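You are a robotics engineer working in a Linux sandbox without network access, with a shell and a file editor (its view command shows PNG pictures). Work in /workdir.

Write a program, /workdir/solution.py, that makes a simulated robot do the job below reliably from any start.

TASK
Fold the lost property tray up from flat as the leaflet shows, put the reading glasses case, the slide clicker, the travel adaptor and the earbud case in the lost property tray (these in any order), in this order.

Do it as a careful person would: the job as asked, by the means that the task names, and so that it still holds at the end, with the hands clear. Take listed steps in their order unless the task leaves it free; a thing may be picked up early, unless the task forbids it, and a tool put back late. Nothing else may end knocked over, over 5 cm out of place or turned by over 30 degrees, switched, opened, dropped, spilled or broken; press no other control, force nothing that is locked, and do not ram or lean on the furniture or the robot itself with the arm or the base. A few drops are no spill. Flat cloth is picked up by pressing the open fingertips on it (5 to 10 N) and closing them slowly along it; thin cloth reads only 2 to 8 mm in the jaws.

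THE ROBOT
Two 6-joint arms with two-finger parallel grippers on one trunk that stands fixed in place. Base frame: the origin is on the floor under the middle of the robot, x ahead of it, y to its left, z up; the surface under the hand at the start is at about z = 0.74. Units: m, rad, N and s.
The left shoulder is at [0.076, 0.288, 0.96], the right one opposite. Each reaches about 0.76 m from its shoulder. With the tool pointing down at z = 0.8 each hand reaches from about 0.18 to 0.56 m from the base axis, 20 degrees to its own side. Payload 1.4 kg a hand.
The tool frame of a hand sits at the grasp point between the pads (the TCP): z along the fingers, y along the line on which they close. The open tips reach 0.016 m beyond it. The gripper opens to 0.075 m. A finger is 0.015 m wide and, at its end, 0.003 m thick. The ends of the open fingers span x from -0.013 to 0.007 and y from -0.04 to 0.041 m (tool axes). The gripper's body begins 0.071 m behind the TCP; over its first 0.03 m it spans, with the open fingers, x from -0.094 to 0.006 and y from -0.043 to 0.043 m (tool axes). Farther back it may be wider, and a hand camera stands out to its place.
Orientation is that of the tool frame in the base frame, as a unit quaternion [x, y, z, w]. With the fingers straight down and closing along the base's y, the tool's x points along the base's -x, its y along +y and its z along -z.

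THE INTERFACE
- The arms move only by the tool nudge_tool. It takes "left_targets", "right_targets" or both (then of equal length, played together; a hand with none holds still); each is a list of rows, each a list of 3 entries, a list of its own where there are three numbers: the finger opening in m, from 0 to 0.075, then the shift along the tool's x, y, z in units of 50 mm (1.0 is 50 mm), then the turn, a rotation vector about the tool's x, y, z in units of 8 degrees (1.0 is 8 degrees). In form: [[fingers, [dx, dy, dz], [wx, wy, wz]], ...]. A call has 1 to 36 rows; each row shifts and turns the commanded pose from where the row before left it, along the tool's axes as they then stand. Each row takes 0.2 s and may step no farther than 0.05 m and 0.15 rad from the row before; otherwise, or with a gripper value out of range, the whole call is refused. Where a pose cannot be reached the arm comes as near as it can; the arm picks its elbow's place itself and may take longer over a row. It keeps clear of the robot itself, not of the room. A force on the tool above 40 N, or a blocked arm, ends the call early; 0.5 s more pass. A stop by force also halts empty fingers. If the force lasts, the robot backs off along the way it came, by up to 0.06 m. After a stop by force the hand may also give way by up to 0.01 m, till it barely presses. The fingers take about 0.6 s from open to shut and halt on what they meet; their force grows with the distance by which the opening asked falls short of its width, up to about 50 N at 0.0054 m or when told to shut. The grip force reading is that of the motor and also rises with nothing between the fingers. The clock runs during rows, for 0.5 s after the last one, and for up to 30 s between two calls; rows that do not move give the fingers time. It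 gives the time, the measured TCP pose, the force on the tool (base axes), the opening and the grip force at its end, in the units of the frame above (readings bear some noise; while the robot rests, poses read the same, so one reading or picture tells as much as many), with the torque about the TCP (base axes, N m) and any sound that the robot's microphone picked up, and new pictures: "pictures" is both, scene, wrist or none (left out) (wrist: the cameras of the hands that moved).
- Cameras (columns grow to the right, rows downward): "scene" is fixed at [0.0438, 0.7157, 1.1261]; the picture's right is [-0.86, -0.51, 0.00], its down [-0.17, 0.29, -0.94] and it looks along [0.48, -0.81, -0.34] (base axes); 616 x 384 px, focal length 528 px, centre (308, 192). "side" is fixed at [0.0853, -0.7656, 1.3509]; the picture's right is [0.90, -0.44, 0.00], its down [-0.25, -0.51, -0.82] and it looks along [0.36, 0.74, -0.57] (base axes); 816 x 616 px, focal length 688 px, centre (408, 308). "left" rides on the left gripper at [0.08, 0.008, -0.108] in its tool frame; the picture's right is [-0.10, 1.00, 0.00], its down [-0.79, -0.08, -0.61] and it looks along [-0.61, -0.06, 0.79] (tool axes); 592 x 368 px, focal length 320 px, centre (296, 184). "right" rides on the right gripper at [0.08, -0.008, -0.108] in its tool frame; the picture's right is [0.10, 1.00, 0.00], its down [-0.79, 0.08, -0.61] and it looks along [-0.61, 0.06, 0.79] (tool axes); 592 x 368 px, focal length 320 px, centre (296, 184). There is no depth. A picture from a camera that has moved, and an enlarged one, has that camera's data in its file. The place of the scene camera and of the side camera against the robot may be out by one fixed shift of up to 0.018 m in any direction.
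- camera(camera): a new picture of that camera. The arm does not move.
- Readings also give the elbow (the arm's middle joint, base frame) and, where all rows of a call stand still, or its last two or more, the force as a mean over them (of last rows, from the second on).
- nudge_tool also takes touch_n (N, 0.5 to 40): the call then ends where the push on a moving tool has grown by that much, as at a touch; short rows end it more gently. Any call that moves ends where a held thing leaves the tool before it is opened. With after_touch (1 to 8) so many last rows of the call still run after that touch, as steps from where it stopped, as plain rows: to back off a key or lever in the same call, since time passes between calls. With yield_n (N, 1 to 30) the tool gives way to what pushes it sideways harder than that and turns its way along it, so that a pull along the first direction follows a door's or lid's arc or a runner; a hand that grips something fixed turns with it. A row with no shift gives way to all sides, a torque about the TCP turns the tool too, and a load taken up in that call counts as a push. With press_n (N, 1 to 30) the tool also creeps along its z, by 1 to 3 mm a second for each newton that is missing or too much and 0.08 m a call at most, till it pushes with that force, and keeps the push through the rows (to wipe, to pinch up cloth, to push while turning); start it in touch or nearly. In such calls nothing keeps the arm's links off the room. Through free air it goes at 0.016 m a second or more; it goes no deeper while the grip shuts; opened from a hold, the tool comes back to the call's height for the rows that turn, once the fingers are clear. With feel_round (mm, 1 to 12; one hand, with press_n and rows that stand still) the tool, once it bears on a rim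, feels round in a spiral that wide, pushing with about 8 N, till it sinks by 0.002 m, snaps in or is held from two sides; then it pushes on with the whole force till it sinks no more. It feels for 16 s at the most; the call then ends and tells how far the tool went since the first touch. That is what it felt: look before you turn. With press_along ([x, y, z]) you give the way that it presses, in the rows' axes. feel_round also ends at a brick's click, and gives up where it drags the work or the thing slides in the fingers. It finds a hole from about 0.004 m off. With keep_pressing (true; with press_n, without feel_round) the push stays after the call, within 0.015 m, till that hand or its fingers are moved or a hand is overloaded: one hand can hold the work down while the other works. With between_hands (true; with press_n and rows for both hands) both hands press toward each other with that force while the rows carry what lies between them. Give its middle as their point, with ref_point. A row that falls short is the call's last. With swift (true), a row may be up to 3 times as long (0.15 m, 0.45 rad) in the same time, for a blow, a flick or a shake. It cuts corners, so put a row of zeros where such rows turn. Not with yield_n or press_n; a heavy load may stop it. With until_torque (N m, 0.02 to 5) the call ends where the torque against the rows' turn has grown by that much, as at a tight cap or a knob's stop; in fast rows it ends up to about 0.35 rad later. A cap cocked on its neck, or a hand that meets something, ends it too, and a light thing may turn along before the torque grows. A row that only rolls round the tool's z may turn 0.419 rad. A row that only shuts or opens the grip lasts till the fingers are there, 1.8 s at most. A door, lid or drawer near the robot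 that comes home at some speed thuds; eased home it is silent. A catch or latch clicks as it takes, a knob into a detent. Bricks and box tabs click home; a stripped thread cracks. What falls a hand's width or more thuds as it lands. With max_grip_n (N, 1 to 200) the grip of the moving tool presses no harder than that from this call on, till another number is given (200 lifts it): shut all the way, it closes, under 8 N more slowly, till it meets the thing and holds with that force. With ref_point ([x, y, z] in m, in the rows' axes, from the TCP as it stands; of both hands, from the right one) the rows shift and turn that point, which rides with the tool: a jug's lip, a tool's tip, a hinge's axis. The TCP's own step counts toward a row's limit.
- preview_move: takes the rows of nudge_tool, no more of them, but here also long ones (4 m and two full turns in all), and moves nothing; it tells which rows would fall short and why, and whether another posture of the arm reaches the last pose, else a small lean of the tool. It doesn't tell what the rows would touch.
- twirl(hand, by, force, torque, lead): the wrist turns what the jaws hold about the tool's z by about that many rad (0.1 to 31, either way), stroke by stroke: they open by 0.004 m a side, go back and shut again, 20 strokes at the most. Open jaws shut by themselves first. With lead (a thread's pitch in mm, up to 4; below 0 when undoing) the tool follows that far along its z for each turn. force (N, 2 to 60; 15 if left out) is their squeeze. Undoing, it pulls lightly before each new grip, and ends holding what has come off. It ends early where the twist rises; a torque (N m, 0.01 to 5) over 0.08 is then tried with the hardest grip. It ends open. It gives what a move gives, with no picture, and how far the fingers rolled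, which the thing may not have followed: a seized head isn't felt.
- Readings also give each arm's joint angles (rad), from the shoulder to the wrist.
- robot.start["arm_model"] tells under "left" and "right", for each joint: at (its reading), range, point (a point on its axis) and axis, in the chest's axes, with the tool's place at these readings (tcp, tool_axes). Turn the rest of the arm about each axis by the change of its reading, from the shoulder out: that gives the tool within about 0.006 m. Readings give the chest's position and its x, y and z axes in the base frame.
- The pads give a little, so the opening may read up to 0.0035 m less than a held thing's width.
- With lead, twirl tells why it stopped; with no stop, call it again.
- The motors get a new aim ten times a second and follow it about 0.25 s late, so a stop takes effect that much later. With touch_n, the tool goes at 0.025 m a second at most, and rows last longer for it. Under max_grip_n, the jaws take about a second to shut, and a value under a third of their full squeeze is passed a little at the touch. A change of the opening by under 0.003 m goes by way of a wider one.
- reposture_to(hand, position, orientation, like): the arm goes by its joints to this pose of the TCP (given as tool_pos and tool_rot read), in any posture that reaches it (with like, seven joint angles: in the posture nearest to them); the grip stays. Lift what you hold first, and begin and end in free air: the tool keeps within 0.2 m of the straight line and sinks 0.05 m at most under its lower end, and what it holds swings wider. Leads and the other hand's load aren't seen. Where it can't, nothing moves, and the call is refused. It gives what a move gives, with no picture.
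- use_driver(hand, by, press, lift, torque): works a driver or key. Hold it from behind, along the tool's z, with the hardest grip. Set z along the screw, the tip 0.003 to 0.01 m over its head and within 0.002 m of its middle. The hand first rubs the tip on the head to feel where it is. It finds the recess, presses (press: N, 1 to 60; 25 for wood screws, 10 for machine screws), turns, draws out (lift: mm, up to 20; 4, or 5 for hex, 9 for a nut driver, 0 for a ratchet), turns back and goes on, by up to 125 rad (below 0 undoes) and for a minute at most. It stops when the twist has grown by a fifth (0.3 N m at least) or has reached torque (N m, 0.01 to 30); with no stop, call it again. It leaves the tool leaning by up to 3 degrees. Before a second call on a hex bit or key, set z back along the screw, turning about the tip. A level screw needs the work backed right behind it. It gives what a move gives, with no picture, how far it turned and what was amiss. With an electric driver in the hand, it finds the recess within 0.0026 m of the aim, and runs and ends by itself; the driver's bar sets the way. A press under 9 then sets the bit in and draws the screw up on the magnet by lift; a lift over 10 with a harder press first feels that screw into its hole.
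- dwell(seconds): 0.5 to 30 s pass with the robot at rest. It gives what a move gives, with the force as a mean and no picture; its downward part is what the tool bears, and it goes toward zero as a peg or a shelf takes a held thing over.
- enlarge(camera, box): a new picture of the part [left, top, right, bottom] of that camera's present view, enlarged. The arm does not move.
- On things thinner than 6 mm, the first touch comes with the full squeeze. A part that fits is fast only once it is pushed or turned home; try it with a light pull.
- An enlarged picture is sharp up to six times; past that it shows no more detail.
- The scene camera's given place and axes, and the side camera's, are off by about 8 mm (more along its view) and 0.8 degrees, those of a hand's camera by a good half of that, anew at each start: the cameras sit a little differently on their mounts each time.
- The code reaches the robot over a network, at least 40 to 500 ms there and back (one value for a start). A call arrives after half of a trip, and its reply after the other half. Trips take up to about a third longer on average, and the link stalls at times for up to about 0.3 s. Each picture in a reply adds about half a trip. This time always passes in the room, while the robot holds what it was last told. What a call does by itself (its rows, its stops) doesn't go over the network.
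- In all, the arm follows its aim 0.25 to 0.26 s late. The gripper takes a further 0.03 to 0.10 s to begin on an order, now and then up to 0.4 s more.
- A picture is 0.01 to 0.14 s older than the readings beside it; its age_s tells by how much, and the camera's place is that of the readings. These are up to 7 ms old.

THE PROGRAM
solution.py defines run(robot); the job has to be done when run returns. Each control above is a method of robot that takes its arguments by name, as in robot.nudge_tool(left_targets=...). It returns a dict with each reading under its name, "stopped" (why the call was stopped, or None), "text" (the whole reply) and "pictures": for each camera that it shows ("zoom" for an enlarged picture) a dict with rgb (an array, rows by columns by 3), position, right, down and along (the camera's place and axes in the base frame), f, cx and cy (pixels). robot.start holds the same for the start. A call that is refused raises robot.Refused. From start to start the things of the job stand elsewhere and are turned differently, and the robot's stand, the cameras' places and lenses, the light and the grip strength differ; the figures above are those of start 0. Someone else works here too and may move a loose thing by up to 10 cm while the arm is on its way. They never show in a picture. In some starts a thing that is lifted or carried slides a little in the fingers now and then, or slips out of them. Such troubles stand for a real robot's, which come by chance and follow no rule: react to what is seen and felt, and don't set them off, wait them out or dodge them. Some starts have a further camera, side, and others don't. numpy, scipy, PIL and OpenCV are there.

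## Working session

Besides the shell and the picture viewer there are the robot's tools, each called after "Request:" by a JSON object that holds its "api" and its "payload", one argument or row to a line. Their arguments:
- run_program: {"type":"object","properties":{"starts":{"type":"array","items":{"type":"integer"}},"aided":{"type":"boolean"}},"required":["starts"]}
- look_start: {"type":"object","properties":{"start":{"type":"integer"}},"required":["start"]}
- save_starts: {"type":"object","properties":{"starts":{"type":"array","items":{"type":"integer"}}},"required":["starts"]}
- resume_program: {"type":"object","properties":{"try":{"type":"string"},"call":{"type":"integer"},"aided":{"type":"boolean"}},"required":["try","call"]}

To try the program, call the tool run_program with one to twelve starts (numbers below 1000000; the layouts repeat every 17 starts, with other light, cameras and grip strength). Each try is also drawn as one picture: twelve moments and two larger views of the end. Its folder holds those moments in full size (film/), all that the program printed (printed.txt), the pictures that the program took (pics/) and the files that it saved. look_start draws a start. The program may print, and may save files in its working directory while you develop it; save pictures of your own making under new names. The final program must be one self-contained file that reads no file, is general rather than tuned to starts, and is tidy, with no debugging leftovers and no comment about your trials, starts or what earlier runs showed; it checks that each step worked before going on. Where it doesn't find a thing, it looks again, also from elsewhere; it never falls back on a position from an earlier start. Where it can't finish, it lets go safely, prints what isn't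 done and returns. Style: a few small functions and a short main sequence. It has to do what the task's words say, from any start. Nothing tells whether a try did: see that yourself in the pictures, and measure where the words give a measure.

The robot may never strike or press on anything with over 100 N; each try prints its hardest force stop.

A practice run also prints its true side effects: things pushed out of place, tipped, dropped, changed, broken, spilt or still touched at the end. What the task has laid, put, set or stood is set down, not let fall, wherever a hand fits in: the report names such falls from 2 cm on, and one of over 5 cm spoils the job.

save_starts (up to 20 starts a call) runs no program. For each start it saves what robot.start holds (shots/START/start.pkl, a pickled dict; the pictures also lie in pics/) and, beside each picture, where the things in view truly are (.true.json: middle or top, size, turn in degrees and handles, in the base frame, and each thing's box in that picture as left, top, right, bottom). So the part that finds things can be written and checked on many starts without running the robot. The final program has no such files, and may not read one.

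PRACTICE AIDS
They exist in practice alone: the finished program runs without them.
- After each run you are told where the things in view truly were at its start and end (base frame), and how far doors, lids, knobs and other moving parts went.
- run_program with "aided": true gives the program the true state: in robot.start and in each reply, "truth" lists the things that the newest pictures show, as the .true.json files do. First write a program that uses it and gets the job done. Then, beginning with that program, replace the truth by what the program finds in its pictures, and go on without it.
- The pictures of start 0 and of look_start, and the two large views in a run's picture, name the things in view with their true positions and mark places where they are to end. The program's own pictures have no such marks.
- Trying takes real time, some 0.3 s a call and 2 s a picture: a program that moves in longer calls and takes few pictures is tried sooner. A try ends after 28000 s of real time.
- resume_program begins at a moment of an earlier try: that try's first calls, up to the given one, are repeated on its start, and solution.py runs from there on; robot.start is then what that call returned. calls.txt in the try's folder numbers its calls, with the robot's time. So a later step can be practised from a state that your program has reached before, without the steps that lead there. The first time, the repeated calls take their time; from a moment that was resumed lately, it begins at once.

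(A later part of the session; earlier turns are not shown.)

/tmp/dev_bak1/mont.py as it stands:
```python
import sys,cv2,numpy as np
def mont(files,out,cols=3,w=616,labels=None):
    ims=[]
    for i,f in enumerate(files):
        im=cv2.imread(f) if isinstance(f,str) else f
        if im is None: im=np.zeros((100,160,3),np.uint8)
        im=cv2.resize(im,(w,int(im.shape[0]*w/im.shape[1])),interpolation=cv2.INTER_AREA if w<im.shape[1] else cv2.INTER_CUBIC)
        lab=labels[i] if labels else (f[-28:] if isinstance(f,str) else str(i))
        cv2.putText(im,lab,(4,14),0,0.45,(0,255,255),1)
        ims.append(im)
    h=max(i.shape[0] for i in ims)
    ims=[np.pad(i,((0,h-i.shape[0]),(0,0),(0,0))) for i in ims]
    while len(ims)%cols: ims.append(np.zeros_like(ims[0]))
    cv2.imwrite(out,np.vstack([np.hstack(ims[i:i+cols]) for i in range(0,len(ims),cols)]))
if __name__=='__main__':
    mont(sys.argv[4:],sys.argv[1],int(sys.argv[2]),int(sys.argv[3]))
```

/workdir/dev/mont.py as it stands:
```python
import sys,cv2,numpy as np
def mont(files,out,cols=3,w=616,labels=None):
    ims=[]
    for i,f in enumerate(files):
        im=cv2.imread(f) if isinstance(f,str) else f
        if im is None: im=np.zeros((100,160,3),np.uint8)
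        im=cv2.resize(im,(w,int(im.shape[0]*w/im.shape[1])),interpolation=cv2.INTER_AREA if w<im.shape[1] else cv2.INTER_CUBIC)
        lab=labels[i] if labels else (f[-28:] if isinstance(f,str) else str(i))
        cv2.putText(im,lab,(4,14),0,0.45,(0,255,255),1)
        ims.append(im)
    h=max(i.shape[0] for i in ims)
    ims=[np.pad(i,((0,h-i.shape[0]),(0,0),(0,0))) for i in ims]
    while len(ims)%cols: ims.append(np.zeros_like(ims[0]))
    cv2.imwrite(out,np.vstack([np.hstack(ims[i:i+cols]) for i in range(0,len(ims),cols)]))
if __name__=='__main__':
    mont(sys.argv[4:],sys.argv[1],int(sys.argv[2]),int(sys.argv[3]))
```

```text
truly, at the start (base frame, m): lost property tray middle [0.449, -0.062, 0.741], turned 113.0 degrees; reading glasses case middle [0.62, 0.308, 0.756], turned 116.0 degrees; lost property tray inside top [0.446, -0.063, 0.743], turned 113.0 degrees; slide clicker middle [0.517, -0.468, 0.75], turned 116.0 degrees; travel adaptor middle [0.438, -0.363, 0.759], turned -74.0 degrees; earbud case middle [0.473, 0.302, 0.752], turned 50.0 degrees; lost property tray right wall top middle [0.378, 0.104, 0.741], turned to 0.0 degrees (shut 90.0, open 0.0); lost property tray right inner wall middle [0.366, 0.131, 0.741], turned to 0.0 degrees (shut 90.0, open 0.0); lost property tray right back ear middle [0.295, 0.04, 0.741], turned to 0.0 degrees (shut 90.0, open 0.0); lost property tray right outer wall middle [0.39, 0.076, 0.741], turned to 0.0 degrees (shut 90.0, open 0.0); lost property tray left back ear middle [0.417, -0.244, 0.741], turned to 0.0 degrees (shut 90.0, open 0.0); lost property tray back wall middle [0.355, -0.103, 0.741], turned to 0.0 degrees (shut 90.0, open 0.0); lost property tray right front ear middle [0.482, 0.121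, 0.741], turned to 0.0 degrees (shut 90.0, open 0.0); lost property tray left outer wall middle [0.509, -0.199, 0.741], turned to 0.0 degrees (shut 90.0, open 0.0); lost property tray left wall top middle [0.521, -0.227, 0.741], turned to 0.0 degrees (shut 90.0, open 0.0); lost property tray left inner wall middle [0.532, -0.254, 0.741], turned to 0.0 degrees (shut 90.0, open 0.0)
truly, at the end (base frame, m): lost property tray middle [0.417, -0.034, 0.741], turned 92.0 degrees; reading glasses case middle [0.383, 0.001, 0.759], turned 1.0 degrees; lost property tray inside top [0.413, -0.034, 0.743], turned 92.0 degrees; slide clicker middle [0.459, -0.075, 0.753], turned -178.0 degrees; travel adaptor middle [0.394, -0.108, 0.762], turned 2.0 degrees; earbud case middle [0.448, 0.034, 0.755], turned -89.0 degrees; lost property tray left back ear middle [0.38, -0.156, 0.767], turned to 89.6 degrees (shut 90.0, open 0.0); lost property tray left wall top middle [0.422, -0.154, 0.794], turned to 94.6 degrees (shut 90.0, open 0.0); lost property tray left outer wall middle [0.422, -0.158, 0.768], turned to 89.5 degrees (shut 90.0, open 0.0); lost property tray left inner wall middle [0.421, -0.15, 0.768], turned to 84.6 degrees (shut 90.0, open 0.0); lost property tray left front ear middle [0.466, -0.153, 0.769], turned to 89.6 degrees (shut 90.0, open 0.0); lost property tray right wall top middle [0.413, 0.086, 0.795], turned to 87.7 degrees (shut 90.0, open 0.0); lost property tray right back ear middle [0.371, 0.084, 0.767], turned to 89.6 degrees (shut 90.0, open 0.0); lost property tray right outer wall middle [0.413, 0.089, 0.768], turned to 89.5 degrees (shut 90.0, open 0.0); lost property tray right inner wall middle [0.414, 0.082, 0.769], turned to 91.5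 degrees (shut 90.0, open 0.0); lost property tray back wall middle [0.341, -0.037, 0.768], turned to 90.2 degrees (shut 90.0, open 0.0)
truly, parts that move: lost property tray right wall top turns from 90 (shut) to 0 (open) degrees: 0 at the start, -0.2 to 104.2 on the way, 87.7 at the end; lost property tray right inner wall turns from 90 (shut) to 0 (open) degrees: 0 at the start, 0 to 108.1 on the way, 91.5 at the end; lost property tray right back ear turns from 90 (shut) to 0 (open) degrees: 0 at the start, -5.4 to 152.1 on the way, 89.6 at the end; lost property tray right outer wall turns from 90 (shut) to 0 (open) degrees: 0 at the start, -0.1 to 90.7 on the way, 89.5 at the end; lost property tray left back ear turns from 90 (shut) to 0 (open) degrees: 0 at the start, -5.4 to 151.4 on the way, 89.6 at the end; lost property tray back wall turns from 90 (shut) to 0 (open) degrees: 0 at the start, 0 to 137.2 on the way, 90.2 at the end; lost property tray right front ear turns from 90 (shut) to 0 (open) degrees: 0 at the start, -21.6 to 150.4 on the way, 89.6 at the end; lost property tray left outer wall turns from 90 (shut) to 0 (open) degrees: 0 at the start, 0 to 90.5 on the way, 89.5 at the end
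The tray is folded and the four things are in it.

start 118: the program ran to its end; ended at 1166 s after 527 calls; force stops 1, the hardest at 40 N; side effects: none; picture: runs/117_start118/film.png
truly, at the start (base frame, m): lost property tray middle [0.332, 0.038, 0.741], turned -92.0 degrees; reading glasses case middle [0.373, 0.377, 0.756], turned 9.0 degrees; lost property tray inside top [0.336, 0.038, 0.743], turned -92.0 degrees; slide clicker middle [0.569, -0.261, 0.75], turned 104.0 degrees; travel adaptor middle [0.297, -0.318, 0.759], turned 51.0 degrees; earbud case middle [0.242, 0.392, 0.752], turned -98.0 degrees; lost property tray left outer wall middle [0.338, 0.188, 0.741], turned to 0.0 degrees (shut 90.0, open 0.0); lost property tray left wall top middle [0.339, 0.218, 0.741], turned to 0.0 degrees (shut 90.0, open 0.0); lost property tray left inner wall middle [0.34, 0.247, 0.741], turned to 0.0 degrees (shut 90.0, open 0.0); lost property tray left back ear middle [0.44, 0.188, 0.741], turned to 0.0 degrees (shut 90.0, open 0.0); lost property tray right outer wall middle [0.326, -0.112, 0.741], turned to 0.0 degrees (shut 90.0, open 0.0); lost property tray right wall top middle [0.325, -0.142, 0.741], turned to 0.0 degrees (shut 90.0, open 0.0); lost property tray right inner wall middle [0.324, -0.171, 0.741], turned to 0.0 degrees (shut 90.0, open 0.0); lost property tray left front ear middle [0.236, 0.196, 0.741], turned to 0.0 degrees (shut 90.0, open 0.0); lost property tray right front ear middle [0.224, -0.112, 0.741], turned to 0.0 degrees (shut 90.0, open 0.0); lost property tray right back ear middle [0.427, -0.12, 0.741], turned to 0.0 degrees (shut 90.0, open 0.0)
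truly, at the end (base frame, m): lost property tray middle [0.424, 0.036, 0.741], turned -94.0 degrees; reading glasses case middle [0.394, 0.079, 0.759], turned 176.0 degrees; lost property tray inside top [0.428, 0.036, 0.743], turned -94.0 degrees; slide clicker middle [0.459, -0.009, 0.753], turned 176.0 degrees; travel adaptor middle [0.388, -0.034, 0.762], turned 175.0 degrees; earbud case middle [0.46, 0.096, 0.755], turned 86.0 degrees; lost property tray left front ear middle [0.39, 0.159, 0.768], turned to 89.6 degrees (shut 90.0, open 0.0); lost property tray left wall top middle [0.433, 0.156, 0.794], turned to 92.0 degrees (shut 90.0, open 0.0); lost property tray left outer wall middle [0.433, 0.159, 0.768], turned to 89.5 degrees (shut 90.0, open 0.0); lost property tray left inner wall middle [0.432, 0.152, 0.768], turned to 87.2 degrees (shut 90.0, open 0.0); lost property tray left back ear middle [0.477, 0.152, 0.769], turned to 89.6 degrees (shut 90.0, open 0.0); lost property tray right wall top middle [0.414, -0.084, 0.794], turned to 94.0 degrees (shut 90.0, open 0.0); lost property tray right front ear middle [0.372, -0.081, 0.768], turned to 89.6 degrees (shut 90.0, open 0.0); lost property tray front wall middle [0.347, 0.042, 0.768], turned to 88.7 degrees (shut 90.0, open 0.0); lost property tray right outer wall middle [0.414, -0.087, 0.768], turned to 89.5 degrees (shut 90.0, open 0.0); lost property tray right inner wall middle [0.415, -0.08, 0.768], turned to 85.3 degrees (shut 90.0, open 0.0)
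truly, parts that move: lost property tray left outer wall turns from 90 (shut) to 0 (open) degrees: 0 at the start, 0 to 90.5 on the way, 89.5 at the end; lost property tray left wall top turns from 90 (shut) to 0 (open) degrees: 0 at the start, -0.2 to 102.9 on the way, 92 at the end; lost property tray left inner wall turns from 90 (shut) to 0 (open) degrees: 0 at the start, 0 to 111.2 on the way, 87.2 at the end; lost property tray left back ear turns from 90 (shut) to 0 (open) degrees: 0 at the start, -21.8 to 151.4 on the way, 89.6 at the end; lost property tray right outer wall turns from 90 (shut) to 0 (open) degrees: 0 at the start, -0.1 to 90.5 on the way, 89.5 at the end; lost property tray right wall top turns from 90 (shut) to 0 (open) degrees: 0 at the start, -0.1 to 99.8 on the way, 94 at the end; lost property tray right inner wall turns from 90 (shut) to 0 (open) degrees: 0 at the start, -0.1 to 99.3 on the way, 85.3 at the end; lost property tray left front ear turns from 90 (shut) to 0 (open) degrees: 0 at the start, -1.3 to 150.3 on the way, 89.6 at the end
The tray is folded and the four things are in it.

start 119: the program ran to its end; ended at 998 s after 526 calls; force stops 1, the hardest at 40 N; side effects: none; picture: runs/117_start119/film.png
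truly, at the start (base frame, m): lost property tray middle [0.438, -0.128, 0.741], turned 80.0 degrees; reading glasses case middle [0.513, 0.19, 0.756], turned 59.0 degrees; lost property tray inside top [0.435, -0.127, 0.743], turned 80.0 degrees; slide clicker middle [0.685, -0.329, 0.75], turned -48.0 degrees; travel adaptor middle [0.379, -0.402, 0.759], turned -49.0 degrees; earbud case middle [0.32, 0.279, 0.752], turned -13.0 degrees; lost property tray right back ear middle [0.366, 0.042, 0.741], turned to 0.0 degrees (shut 90.0, open 0.0); lost property tray left back ear middle [0.311, -0.262, 0.741], turned to 0.0 degrees (shut 90.0, open 0.0); lost property tray left outer wall middle [0.412, -0.276, 0.741], turned to 0.0 degrees (shut 90.0, open 0.0); lost property tray left wall top middle [0.406, -0.305, 0.741], turned to 0.0 degrees (shut 90.0, open 0.0); lost property tray left inner wall middle [0.401, -0.334, 0.741], turned to 0.0 degrees (shut 90.0, open 0.0); lost property tray back wall middle [0.337, -0.11, 0.741], turned to 0.0 degrees (shut 90.0, open 0.0); lost property tray right outer wall middle [0.465, 0.019, 0.741], turned to 0.0 degrees (shut 90.0, open 0.0); lost property tray right wall top middle [0.471, 0.049, 0.741], turned to 0.0 degrees (shut 90.0, open 0.0); lost property tray right inner wall middle [0.476, 0.078, 0.741], turned to 0.0 degrees (shut 90.0, open 0.0); lost property tray left front ear middle [0.511, -0.298, 0.741], turned to 0.0 degrees (shut 90.0, open 0.0)
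truly, at the end (base frame, m): lost property tray middle [0.393, -0.023, 0.741], turned 96.0 degrees; reading glasses case middle [0.355, 0.014, 0.759], turned 6.0 degrees; lost property tray inside top [0.389, -0.023, 0.743], turned 96.0 degrees; slide clicker middle [0.438, -0.063, 0.753], turned 6.0 degrees; travel adaptor middle [0.376, -0.097, 0.762], turned 6.0 degrees; earbud case middle [0.417, 0.037, 0.755], turned -85.0 degrees; lost property tray left back ear middle [0.362, -0.147, 0.768], turned to 89.6 degrees (shut 90.0, open 0.0); lost property tray left wall top middle [0.405, -0.143, 0.794], turned to 91.8 degrees (shut 90.0, open 0.0); lost property tray left outer wall middle [0.405, -0.146, 0.768], turned to 89.5 degrees (shut 90.0, open 0.0); lost property tray left inner wall middle [0.404, -0.139, 0.768], turned to 87.4 degrees (shut 90.0, open 0.0); lost property tray right wall top middle [0.381, 0.097, 0.794], turned to 90.6 degrees (shut 90.0, open 0.0); lost property tray right back ear middle [0.339, 0.092, 0.768], turned to 89.6 degrees (shut 90.0, open 0.0); lost property tray right outer wall middle [0.381, 0.1, 0.768], turned to 89.4 degrees (shut 90.0, open 0.0); lost property tray left front ear middle [0.449, -0.138, 0.769], turned to 89.6 degrees (shut 90.0, open 0.0); lost property tray right inner wall middle [0.382, 0.093, 0.768], turned to 88.6 degrees (shut 90.0, open 0.0); lost property tray right front ear middle [0.425, 0.101, 0.769], turned to 89.6 degrees (shut 90.0, open 0.0)
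truly, parts that move: lost property tray right back ear turns from 90 (shut) to 0 (open) degrees: 0 at the start, -4.1 to 151.9 on the way, 89.6 at the end; lost property tray left back ear turns from 90 (shut) to 0 (open) degrees: 0 at the start, -4.1 to 151.9 on the way, 89.6 at the end; lost property tray left outer wall turns from 90 (shut) to 0 (open) degrees: 0 at the start, -0.1 to 90.5 on the way, 89.5 at the end; lost property tray left wall top turns from 90 (shut) to 0 (open) degrees: 0 at the start, -0.5 to 103.3 on the way, 91.8 at the end; lost property tray left inner wall turns from 90 (shut) to 0 (open) degrees: 0 at the start, -0.1 to 108.1 on the way, 87.4 at the end; lost property tray back wall turns from 90 (shut) to 0 (open) degrees: 0 at the start, 0 to 137.6 on the way, 88.4 at the end; lost property tray right outer wall turns from 90 (shut) to 0 (open) degrees: 0 at the start, -0.1 to 90.7 on the way, 89.4 at the end; lost property tray right wall top turns from 90 (shut) to 0 (open) degrees: 0 at the start, -0.2 to 99.1 on the way, 90.6 at the end
The tray is folded and the four things are in it.

start 120: the program ran to its end; ended at 959 s after 495 calls; force stops 0; side effects: none; picture: runs/117_start120/film.png
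truly, at the start (base frame, m): lost property tray middle [0.389, -0.071, 0.741], turned -71.0 degrees; reading glasses case middle [0.348, 0.264, 0.756], turned 164.0 degrees; lost property tray inside top [0.393, -0.07, 0.743], turned -71.0 degrees; slide clicker middle [0.453, -0.344, 0.75], turned 89.0 degrees; travel adaptor middle [0.39, -0.456, 0.759], turned 119.0 degrees; earbud case middle [0.562, 0.303, 0.752], turned 137.0 degrees; lost property tray left wall top middle [0.331, 0.099, 0.741], turned to 0.0 degrees (shut 90.0, open 0.0); lost property tray left inner wall middle [0.322, 0.127, 0.741], turned to 0.0 degrees (shut 90.0, open 0.0); lost property tray left outer wall middle [0.341, 0.071, 0.741], turned to 0.0 degrees (shut 90.0, open 0.0); lost property tray left front ear middle [0.243, 0.042, 0.741], turned to 0.0 degrees (shut 90.0, open 0.0); lost property tray left back ear middle [0.436, 0.108, 0.741], turned to 0.0 degrees (shut 90.0, open 0.0); lost property tray right front ear middle [0.343, -0.25, 0.741], turned to 0.0 degrees (shut 90.0, open 0.0); lost property tray front wall middle [0.292, -0.105, 0.741], turned to 0.0 degrees (shut 90.0, open 0.0); lost property tray right outer wall middle [0.438, -0.213, 0.741], turned to 0.0 degrees (shut 90.0, open 0.0); lost property tray right wall top middle [0.448, -0.241, 0.741], turned to 0.0 degrees (shut 90.0, open 0.0); lost property tray back wall middle [0.487, -0.038, 0.741], turned to 0.0 degrees (shut 90.0, open 0.0)
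truly, at the end (base frame, m): lost property tray middle [0.397, -0.042, 0.741], turned -88.0 degrees; reading glasses case middle [0.362, -0.002, 0.759], turned 2.0 degrees; lost property tray inside top [0.401, -0.042, 0.743], turned -88.0 degrees; slide clicker middle [0.435, -0.089, 0.753], turned -179.0 degrees; travel adaptor middle [0.369, -0.115, 0.762], turned -179.0 degrees; earbud case middle [0.427, 0.015, 0.755], turned 88.0 degrees; lost property tray right front ear middle [0.358, -0.164, 0.767], turned to 89.6 degrees (shut 90.0, open 0.0); lost property tray right wall top middle [0.4, -0.163, 0.794], turned to 94.6 degrees (shut 90.0, open 0.0); lost property tray right outer wall middle [0.401, -0.166, 0.768], turned to 89.5 degrees (shut 90.0, open 0.0); lost property tray right inner wall middle [0.4, -0.159, 0.768], turned to 84.6 degrees (shut 90.0, open 0.0); lost property tray right back ear middle [0.443, -0.161, 0.768], turned to 89.6 degrees (shut 90.0, open 0.0); lost property tray left wall top middle [0.394, 0.078, 0.795], turned to 90.0 degrees (shut 90.0, open 0.0); lost property tray left front ear middle [0.351, 0.076, 0.767], turned to 89.6 degrees (shut 90.0, open 0.0); lost property tray left outer wall middle [0.394, 0.081, 0.768], turned to 89.5 degrees (shut 90.0, open 0.0); lost property tray left inner wall middle [0.394, 0.074, 0.768], turned to 89.2 degrees (shut 90.0, open 0.0); lost property tray front wall middle [0.32, -0.045, 0.768], turned to 88.9 degrees (shut 90.0, open 0.0)
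truly, parts that move: lost property tray left wall top turns from 90 (shut) to 0 (open) degrees: 0 at the start, -0.2 to 105.1 on the way, 90 at the end; lost property tray left inner wall turns from 90 (shut) to 0 (open) degrees: 0 at the start, -0.2 to 110.7 on the way, 89.2 at the end; lost property tray left outer wall turns from 90 (shut) to 0 (open) degrees: 0 at the start, -0.1 to 90.7 on the way, 89.5 at the end; lost property tray left front ear turns from 90 (shut) to 0 (open) degrees: 0 at the start, -2.7 to 152.3 on the way, 89.6 at the end; lost property tray left back ear turns from 90 (shut) to 0 (open) degrees: 0 at the start, -22.3 to 150.4 on the way, 89.6 at the end; lost property tray right front ear turns from 90 (shut) to 0 (open) degrees: 0 at the start, -2.7 to 151.1 on the way, 89.6 at the end; lost property tray front wall turns from 90 (shut) to 0 (open) degrees: 0 at the start, 0 to 135.8 on the way, 88.9 at the end; lost property tray right outer wall turns from 90 (shut) to 0 (open) degrees: 0 at the start, 0 to 90.5 on the way, 89.5 at the end
The tray is folded and the four things are in it.

start 121: the program ran to its end; ended at 988 s after 475 calls; force stops 1, the hardest at 40 N; side effects: none; picture: runs/117_start121/film.png
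truly, at the start (base frame, m): lost property tray middle [0.323, 0.027, 0.741], turned -112.0 degrees; reading glasses case middle [0.381, 0.398, 0.756], turned -54.0 degrees; lost property tray inside top [0.327, 0.025, 0.743], turned -112.0 degrees; slide clicker middle [0.534, -0.228, 0.75], turned -57.0 degrees; travel adaptor middle [0.406, -0.377, 0.759], turned 124.0 degrees; earbud case middle [0.244, 0.233, 0.752], turned -131.0 degrees; lost property tray right back ear middle [0.361, -0.155, 0.741], turned to 0.0 degrees (shut 90.0, open 0.0); lost property tray left outer wall middle [0.379, 0.166, 0.741], turned to 0.0 degrees (shut 90.0, open 0.0); lost property tray left wall top middle [0.39, 0.194, 0.741], turned to 0.0 degrees (shut 90.0, open 0.0); lost property tray left inner wall middle [0.401, 0.221, 0.741], turned to 0.0 degrees (shut 90.0, open 0.0); lost property tray left front ear middle [0.286, 0.208, 0.741], turned to 0.0 degrees (shut 90.0, open 0.0); lost property tray right outer wall middle [0.268, -0.113, 0.741], turned to 0.0 degrees (shut 90.0, open 0.0); lost property tray right wall top middle [0.257, -0.141, 0.741], turned to 0.0 degrees (shut 90.0, open 0.0); lost property tray right inner wall middle [0.246, -0.168, 0.741], turned to 0.0 degrees (shut 90.0, open 0.0); lost property tray left back ear middle [0.475, 0.132, 0.741], turned to 0.0 degrees (shut 90.0, open 0.0); lost property tray back wall middle [0.419, -0.012, 0.741], turned to 0.0 degrees (shut 90.0, open 0.0)
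truly, at the end (base frame, m): lost property tray middle [0.38, 0.021, 0.741], turned -93.0 degrees; reading glasses case middle [0.347, 0.058, 0.759], turned 176.0 degrees; lost property tray inside top [0.384, 0.021, 0.743], turned -93.0 degrees; slide clicker middle [0.417, -0.024, 0.753], turned -3.0 degrees; travel adaptor middle [0.348, -0.054, 0.762], turned 177.0 degrees; earbud case middle [0.417, 0.071, 0.755], turned 87.0 degrees; lost property tray left front ear middle [0.345, 0.144, 0.767], turned to 89.6 degrees (shut 90.0, open 0.0); lost property tray left wall top middle [0.387, 0.141, 0.794], turned to 94.2 degrees (shut 90.0, open 0.0); lost property tray left outer wall middle [0.388, 0.145, 0.768], turned to 89.5 degrees (shut 90.0, open 0.0); lost property tray left inner wall middle [0.387, 0.137, 0.768], turned to 85.0 degrees (shut 90.0, open 0.0); lost property tray right wall top middle [0.373, -0.099, 0.794], turned to 93.9 degrees (shut 90.0, open 0.0); lost property tray right outer wall middle [0.373, -0.102, 0.768], turned to 89.5 degrees (shut 90.0, open 0.0); lost property tray left back ear middle [0.431, 0.138, 0.769], turned to 89.6 degrees (shut 90.0, open 0.0); lost property tray right inner wall middle [0.373, -0.095, 0.768], turned to 85.3 degrees (shut 90.0, open 0.0); lost property tray right back ear middle [0.416, -0.101, 0.769], turned to 89.6 degrees (shut 90.0, open 0.0); lost property tray front wall middle [0.303, 0.026, 0.768], turned to 88.8 degrees (shut 90.0, open 0.0)
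truly, parts that move: lost property tray right back ear turns from 90 (shut) to 0 (open) degrees: 0 at the start, -23.1 to 151.4 on the way, 89.6 at the end; lost property tray left outer wall turns from 90 (shut) to 0 (open) degrees: 0 at the start, 0 to 91.1 on the way, 89.5 at the end; lost property tray left wall top turns from 90 (shut) to 0 (open) degrees: 0 at the start, -0.2 to 108.6 on the way, 94.2 at the end; lost property tray left inner wall turns from 90 (shut) to 0 (open) degrees: 0 at the start, -0.1 to 99.3 on the way, 85 at the end; lost property tray left front ear turns from 90 (shut) to 0 (open) degrees: 0 at the start, -5.1 to 151.3 on the way, 89.6 at the end; lost property tray right outer wall turns from 90 (shut) to 0 (open) degrees: 0 at the start, 0 to 90.5 on the way, 89.5 at the end; lost property tray right wall top turns from 90 (shut) to 0 (open) degrees: 0 at the start, -0.2 to 101.5 on the way, 93.9 at the end; lost property tray right inner wall turns from 90 (shut) to 0 (open) degrees: 0 at the start, 0 to 99.2 on the way, 85.3 at the end
The tray is folded and the four things are in it.

start 122: the program ran to its end; ended at 911 s after 460 calls; force stops 0; side effects: none; picture: runs/117_start122/film.png
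truly, at the start (base frame, m): lost property tray middle [0.38, -0.021, 0.741], turned -73.0 degrees; reading glasses case middle [0.569, 0.292, 0.756], turned -27.0 degrees; lost property tray inside top [0.384, -0.02, 0.743], turned -73.0 degrees; slide clicker middle [0.444, -0.309, 0.75], turned -66.0 degrees; travel adaptor middle [0.335, -0.363, 0.759], turned -133.0 degrees; earbud case middle [0.286, 0.28, 0.752], turned -68.0 degrees; lost property tray left outer wall middle [0.336, 0.122, 0.741], turned to 0.0 degrees (shut 90.0, open 0.0); lost property tray right front ear middle [0.329, -0.199, 0.741], turned to 0.0 degrees (shut 90.0, open 0.0); lost property tray left wall top middle [0.327, 0.15, 0.741], turned to 0.0 degrees (shut 90.0, open 0.0); lost property tray left inner wall middle [0.318, 0.178, 0.741], turned to 0.0 degrees (shut 90.0, open 0.0); lost property tray left front ear middle [0.237, 0.096, 0.741], turned to 0.0 degrees (shut 90.0, open 0.0); lost property tray right outer wall middle [0.425, -0.165, 0.741], turned to 0.0 degrees (shut 90.0, open 0.0); lost property tray right wall top middle [0.434, -0.193, 0.741], turned to 0.0 degrees (shut 90.0, open 0.0); lost property tray right inner wall middle [0.443, -0.221, 0.741], turned to 0.0 degrees (shut 90.0, open 0.0); lost property tray left back ear middle [0.432, 0.156, 0.741], turned to 0.0 degrees (shut 90.0, open 0.0); lost property tray front wall middle [0.282, -0.052, 0.741], turned to 0.0 degrees (shut 90.0, open 0.0)
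truly, at the end (base frame, m): lost property tray middle [0.392, -0.011, 0.741], turned -87.0 degrees; reading glasses case middle [0.356, 0.022, 0.759], turned -177.0 degrees; lost property tray inside top [0.396, -0.01, 0.743], turned -87.0 degrees; slide clicker middle [0.434, -0.054, 0.753], turned 2.0 degrees; travel adaptor middle [0.37, -0.082, 0.762], turned 1.0 degrees; earbud case middle [0.425, 0.044, 0.755], turned -86.0 degrees; lost property tray right wall top middle [0.398, -0.131, 0.794], turned to 92.4 degrees (shut 90.0, open 0.0); lost property tray right front ear middle [0.355, -0.133, 0.767], turned to 89.6 degrees (shut 90.0, open 0.0); lost property tray left wall top middle [0.386, 0.109, 0.794], turned to 94.1 degrees (shut 90.0, open 0.0); lost property tray left front ear middle [0.344, 0.107, 0.767], turned to 89.6 degrees (shut 90.0, open 0.0); lost property tray right outer wall middle [0.398, -0.134, 0.768], turned to 89.5 degrees (shut 90.0, open 0.0); lost property tray right inner wall middle [0.398, -0.127, 0.768], turned to 86.8 degrees (shut 90.0, open 0.0); lost property tray left outer wall middle [0.386, 0.113, 0.768], turned to 89.5 degrees (shut 90.0, open 0.0); lost property tray left inner wall middle [0.386, 0.106, 0.768], turned to 85.1 degrees (shut 90.0, open 0.0); lost property tray right back ear middle [0.442, -0.128, 0.769], turned to 89.6 degrees (shut 90.0, open 0.0); lost property tray left back ear middle [0.43, 0.111, 0.769], turned to 89.6 degrees (shut 90.0, open 0.0)
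truly, parts that move: lost property tray left outer wall turns from 90 (shut) to 0 (open) degrees: 0 at the start, 0 to 90.5 on the way, 89.5 at the end; lost property tray right front ear turns from 90 (shut) to 0 (open) degrees: 0 at the start, -3.3 to 152.1 on the way, 89.6 at the end; lost property tray left wall top turns from 90 (shut) to 0 (open) degrees: 0 at the start, -0.2 to 104.3 on the way, 94.1 at the end; lost property tray left inner wall turns from 90 (shut) to 0 (open) degrees: 0 at the start, 0 to 105.9 on the way, 85.1 at the end; lost property tray left front ear turns from 90 (shut) to 0 (open) degrees: 0 at the start, -3.3 to 151.9 on the way, 89.6 at the end; lost property tray right outer wall turns from 90 (shut) to 0 (open) degrees: 0 at the start, 0 to 90.5 on the way, 89.5 at the end; lost property tray right wall top turns from 90 (shut) to 0 (open) degrees: 0 at the start, -0.2 to 99.9 on the way, 92.4 at the end; lost property tray right inner wall turns from 90 (shut) to 0 (open) degrees: 0 at the start, 0 to 110.3 on the way, 86.8 at the end
The tray is folded and the four things are in it.

start 123: the program ran to its end; ended at 1059 s after 448 calls; force stops 1, the hardest at 40 N; side effects: none; picture: runs/117_start123/film.png
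truly, at the start (base frame, m): lost property tray middle [0.401, -0.001, 0.741], turned 97.0 degrees; reading glasses case middle [0.439, 0.33, 0.756], turned -54.0 degrees; lost property tray inside top [0.397, -0.002, 0.743], turned 97.0 degrees; slide clicker middle [0.426, -0.485, 0.75], turned 120.0 degrees; travel adaptor middle [0.309, -0.352, 0.759], turned -102.0 degrees; earbud case middle [0.292, 0.314, 0.752], turned 23.0 degrees; lost property tray left back ear middle [0.318, -0.166, 0.741], turned to 0.0 degrees (shut 90.0, open 0.0); lost property tray left outer wall middle [0.419, -0.15, 0.741], turned to 0.0 degrees (shut 90.0, open 0.0); lost property tray left wall top middle [0.422, -0.18, 0.741], turned to 0.0 degrees (shut 90.0, open 0.0); lost property tray left inner wall middle [0.426, -0.209, 0.741], turned to 0.0 degrees (shut 90.0, open 0.0); lost property tray right back ear middle [0.282, 0.14, 0.741], turned to 0.0 degrees (shut 90.0, open 0.0); lost property tray right outer wall middle [0.384, 0.148, 0.741], turned to 0.0 degrees (shut 90.0, open 0.0); lost property tray left front ear middle [0.521, -0.143, 0.741], turned to 0.0 degrees (shut 90.0, open 0.0); lost property tray right wall top middle [0.38, 0.177, 0.741], turned to 0.0 degrees (shut 90.0, open 0.0); lost property tray back wall middle [0.299, -0.013, 0.741], turned to 0.0 degrees (shut 90.0, open 0.0); lost property tray right inner wall middle [0.377, 0.207, 0.741], turned to 0.0 degrees (shut 90.0, open 0.0)
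truly, at the end (base frame, m): lost property tray middle [0.416, -0.001, 0.741], turned 94.0 degrees; reading glasses case middle [0.377, 0.036, 0.759], turned -179.0 degrees; lost property tray inside top [0.413, -0.002, 0.743], turned 94.0 degrees; slide clicker middle [0.457, -0.047, 0.753], turned -176.0 degrees; travel adaptor middle [0.395, -0.073, 0.762], turned 4.0 degrees; earbud case middle [0.446, 0.049, 0.755], turned -86.0 degrees; lost property tray right wall top middle [0.408, 0.119, 0.794], turned to 91.4 degrees (shut 90.0, open 0.0); lost property tray right back ear middle [0.366, 0.115, 0.767], turned to 89.6 degrees (shut 90.0, open 0.0); lost property tray left back ear middle [0.382, -0.124, 0.767], turned to 89.6 degrees (shut 90.0, open 0.0); lost property tray left wall top middle [0.425, -0.121, 0.794], turned to 91.9 degrees (shut 90.0, open 0.0); lost property tray right outer wall middle [0.408, 0.122, 0.768], turned to 89.5 degrees (shut 90.0, open 0.0); lost property tray right inner wall middle [0.408, 0.115, 0.768], turned to 87.8 degrees (shut 90.0, open 0.0); lost property tray left outer wall middle [0.425, -0.125, 0.768], turned to 89.5 degrees (shut 90.0, open 0.0); lost property tray left inner wall middle [0.425, -0.118, 0.768], turned to 87.3 degrees (shut 90.0, open 0.0); lost property tray right front ear middle [0.452, 0.122, 0.77], turned to 89.6 degrees (shut 90.0, open 0.0); lost property tray left front ear middle [0.469, -0.118, 0.77], turned to 89.6 degrees (shut 90.0, open 0.0)
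truly, parts that move: lost property tray left back ear turns from 90 (shut) to 0 (open) degrees: 0 at the start, -1.3 to 151.7 on the way, 89.6 at the end; lost property tray left outer wall turns from 90 (shut) to 0 (open) degrees: 0 at the start, 0 to 90.5 on the way, 89.5 at the end; lost property tray left wall top turns from 90 (shut) to 0 (open) degrees: 0 at the start, -0.1 to 103.8 on the way, 91.9 at the end; lost property tray left inner wall turns from 90 (shut) to 0 (open) degrees: 0 at the start, 0 to 111.6 on the way, 87.3 at the end; lost property tray right back ear turns from 90 (shut) to 0 (open) degrees: 0 at the start, 0 to 151.4 on the way, 89.6 at the end; lost property tray right outer wall turns from 90 (shut) to 0 (open) degrees: 0 at the start, -0.1 to 90.6 on the way, 89.5 at the end; lost property tray left front ear turns from 90 (shut) to 0 (open) degrees: 0 at the start, -23.1 to 151 on the way, 89.6 at the end; lost property tray right wall top turns from 90 (shut) to 0 (open) degrees: 0 at the start, -0.2 to 99.3 on the way, 91.4 at the end
The tray is folded and the four things are in it.
```

```bash
cp /workdir/solution.py /workdir/final/solution_117.py; cd /workdir/runs; ls 117_start113/film 117_start112/film | tr '\n' ' '; ls 117_start113/pics/*.png | tail -6 | sed 's/.*\///' | tr '\n' ' '; ls 117_start112/pics/*.png | tail -8 | sed 's/.*\///' | tr '\n' ' '; python3 /workdir/dev/mont.py /tmp/m.png 3 600 117_start113/film/{08,09,10}*.png $(ls 117_start113/pics/*.png | tail -1) $(ls 117_start112/pics/*.png | tail -2); awk 'NR>235{printf "%s:%s ",$1,$2}' 117_start113/calls.txt | cut -c1-1500
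```

```text
117_start112/film: 00_0s.png 01_40s.png 02_80s.png 03_108s.png 04_153s.png 05_215s.png 06_313s.png 07_455s.png 08_627s.png 09_737s.png 10_863s.png 11_970s.png  117_start113/film: 00_0s.png 01_40s.png 02_64s.png 03_105s.png 04_132s.png 05_187s.png 06_236s.png 07_341s.png 08_438s.png 09_612s.png 10_715s.png 11_797s.png 254_left.png 266_left.png 267_left.png 270_left.png 297_right.png 324_left.png 524_left.png 526_left.png 527_left.png 538_left.png 540_left.png 541_left.png 551_left.png 554_left.png 236:483.4 237:485.1 238:490.4 239:497.1 240:499.5 241:500.6 242:501.9 243:505.2 244:506.7 245:508.6 246:514.1 247:520.8 248:523.2 249:524.3 250:525.6 251:527.3 252:528.8 253:531.0 254:534.5 255:537.7 256:539.8 257:541.1 258:542.3 259:543.6 260:546.3 261:547.8 262:549.4 263:554.8 264:561.4 265:563.9 266:565.5 267:566.8 268:570.0 269:571.5 270:573.4 271:579.0 272:585.6 273:588.1 274:589.2 275:590.5 276:592.2 277:593.6 278:595.7 279:599.2 280:602.5 281:605.5 282:607.0 283:608.9 284:611.8 285:614.3 286:615.5 287:616.8 288:619.1 289:620.4 290:621.6 291:623.2 292:626.3 293:627.4 294:629.2 295:631.5 296:633.0 297:634.5 298:635.8 299:636.9 300:638.5 301:641.0 302:642.7 303:644.2 304:645.6 305:647.1 306:648.2 307:649.1 308:650.5 309:653.0 310:654.6 311:657.1 312:658.8 313:659.9 314:660.7 315:661.6 316:662.5 317:663.5 318:665.0 319:666.7 320:668.6 321:670.2 322:672.5 323:674.2 324:675.8 325:676.7 326:678.0 327:678.9 328:680.0 329:681.5 330:683.1 331:685.0 332:686.7 333:689.0 334:690.7 335:691.7 336:692.6 337:694.0 338:694.9 339:696.4 340:697.3 341:698.8 342:700.5 343:702.3 344:704.0 345:706.3 346:708.2 347:709.2 348:710.1 349:711.5 350:712.5 351:713.5 352:715.0 353:716.7 354:718.6 355:720.3 356:722.5 357:724.2 358:725.3 359:726.2 360:727.6 361:728.4 362:729.5 363:731.0 364:732.6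 365:734.5 366:736.2 367:738.5 368:740.1 369:741.3 370:742.1 371:743.0 372:743.9 373:745.5 374:746.3 375:747.8 376:749.5 377:751.3 378:753.0 379:755.3 380:757.0 381:758.5 382:759.4 383:760.3 384:761.2 385:762.4 
```

View /tmp/m.png

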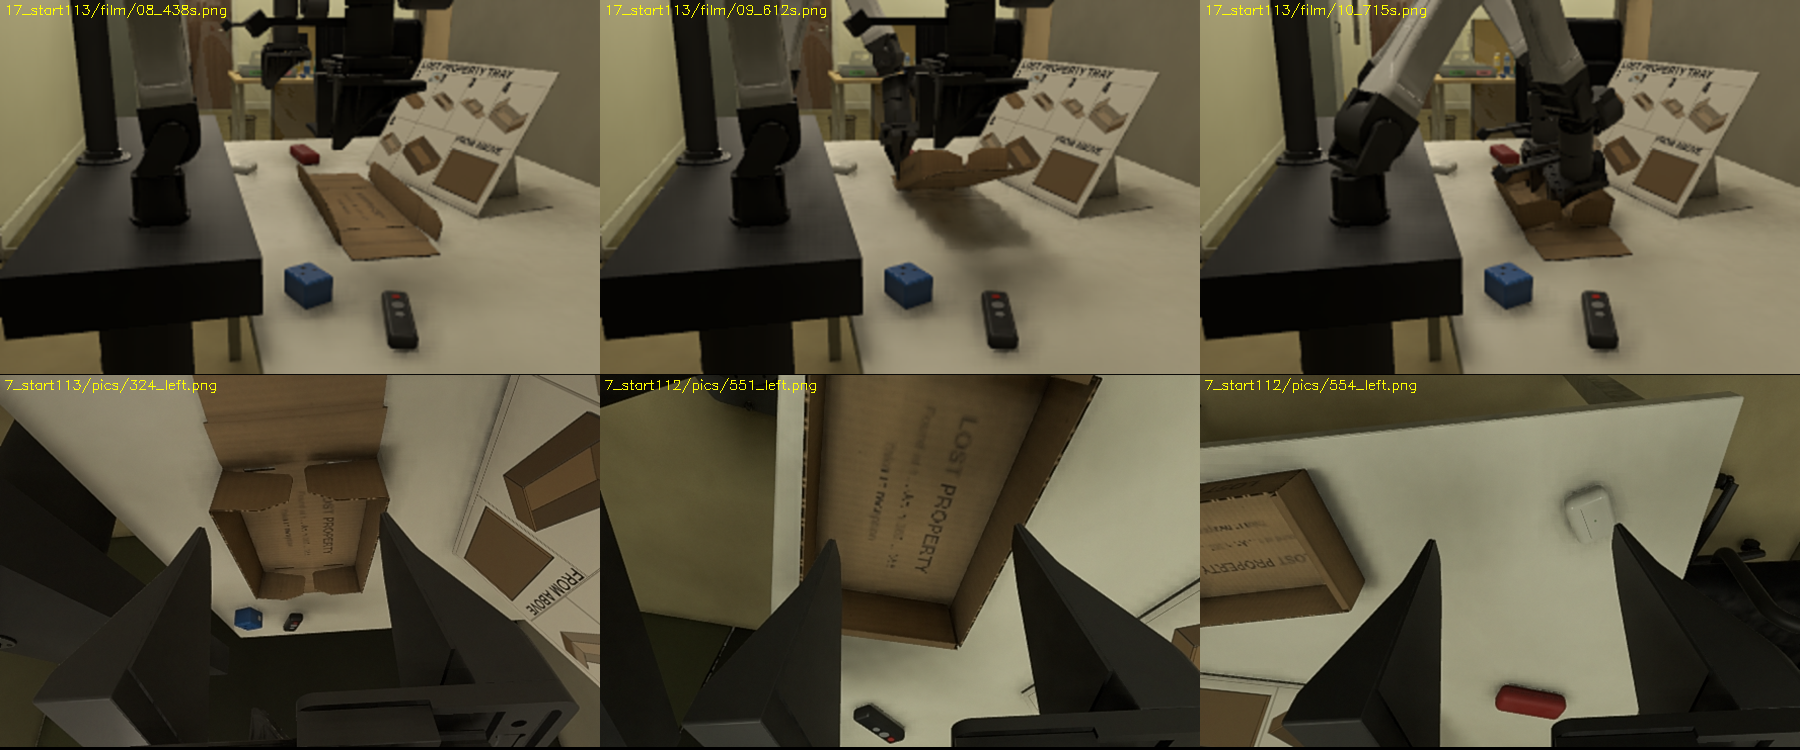

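```bash
cd /workdir; cmp solution.py final/solution_117.py && echo same; wc -l solution.py; grep -n -i -E "start [0-9]|trial|debug|earlier run|open\(|pickle|truth|imwrite|\.save\(" solution.py | head -20
```

```text
same
1737 solution.py
```

```bash
cd /workdir; python3 -m py_compile solution.py && echo compiles; sed -n 1,30p solution.py; echo ...; tail -75 solution.py; grep -n "^import\|^from" solution.py
```

```text
compiles
"""Folds the lost property tray up from its flat blank and sets the four lost things down in it.

Tray frame: X across the tray (away from the robot), Y along it (to the left), z up from the table.
A pose on the table is (x, y, turn) in the base frame. Lengths are in metres unless said otherwise,
angles in degrees, joint angles in radians. `a` picks a long wall (+1 far, -1 near) and `side` an end
or a hand (+1 left, -1 right).
"""
from collections import namedtuple

import cv2
import numpy as np
from scipy.ndimage import map_coordinates
from scipy.spatial.transform import Rotation

TABLE = 0.74
HALF_CARD = 0.0015
FLOOR_X, FLOOR_Y, WALL = 0.0765, 0.1233, 0.0528
NEAR, FAR = ('wall', -1), ('wall', 1)
OPEN = 0.075
UP = np.array([0.0, 0.0, 1.0])
TIP = np.array([0.0, 0.0, 0.016])
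DOWN = np.diag([-1.0, 1.0, -1.0])

# Length, width and height, and the place in the tray, where each thing lies with its length along Y.
Item = namedtuple('Item', 'size slot')
ITEMS = {
    'reading glasses case': Item((0.125, 0.052, 0.032), (-0.036, 0.036)),
    'slide clicker': Item((0.105, 0.034, 0.020), (0.044, -0.047)),
    'earbud case': Item((0.060, 0.046, 0.024), (0.033, 0.055)),
    'travel adaptor': Item((0.054, 0.044, 0.038), (-0.024, -0.068)),
...
        tray_view(rig, arm)
        find(rig, name)
        hold = pick(rig, arm, name) if arm is rig.arm_at(rig.spots[name][1]) else None
        if hold is None:
            continue
        slot = np.array(ITEMS[name].slot)
        place, entry = (np.r_[rig.world(*spot, 0)[:2], 2 * HALF_CARD, rig.pose[2] - 90 * arm.side, hold[4], 0]
                        for spot in (slot, slot * (0.6 if ITEMS[name].size[0] > 0.1 else 1)))
        if -10 <= hold[4] <= 20 and within_reach(arm, place):
            if set_down(rig, arm, name, hold, place, entry):
                return
            if holds_item(arm, name):
                carry(rig, arm, entry, hold)
        if holds_item(arm, name):
            put_aside(rig, arm, name, hold)
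    raise Failed(f'the {name} cannot be put in')


def missing_items(rig):
    """The things that neither hand's camera sees in the tray."""
    missing = list(ITEMS)
    for arm in rig.arms:
        pic = tray_view(rig, arm)
        for name in missing[:]:
            score, spot = candidates([pic], name, rig.pose[:2], (0.07, 0.11), on_card=True)[0]
            if score > FOUND and in_tray(rig, spot):
                missing.remove(name)
    return missing


def fill_tray(rig):
    missing = list(ITEMS)
    for _ in range(3):
        for name in missing:
            stow(rig, name)
        missing = missing_items(rig)
        if not missing:
            return
    raise Failed('not in the tray: ' + ', '.join(missing))


# ---------------------------------------------------------------- the job

def let_go(rig):
    """Sets down whatever a hand holds, opens the fingers and takes the hands clear."""
    for arm in rig.arms:
        try:
            if arm.gap == 0 and arm.width > 0.015:
                point, axes = arm.true()
                rig.go(arm, Way(np.r_[point[:2], TABLE + 0.02], axes), step=0.01, touch_n=12)
            open_and_rise(rig, arm)
            rig.home(arm)
        except (Failed, rig.robot.Refused) as trouble:
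            print(f'The {arm.name} hand is not clear: {trouble}')


STEPS = (('find the blank', survey),
         ('make room for the folding', clear_way),
         ('fold the long walls up', raise_long_walls),
         ('fold the ears in', fold_ears),
         ('fold the end walls up and lock them', fold_ends),
         ('put the things in the tray', fill_tray))


def run(robot):
    rig = Rig(robot)
    for i, (_, step) in enumerate(STEPS):
        try:
            step(rig)
        except (Failed, robot.Refused) as trouble:
            let_go(rig)
            print(f'Stopped: {trouble}. Not done:', '; '.join(label for label, _ in STEPS[i:]))
            return
    rig.home()
    print('The tray is folded and the four things are in it.')
8:from collections import namedtuple
10:import cv2
11:import numpy as np
12:from scipy.ndimage import map_coordinates
13:from scipy.spatial.transform import Rotation
```

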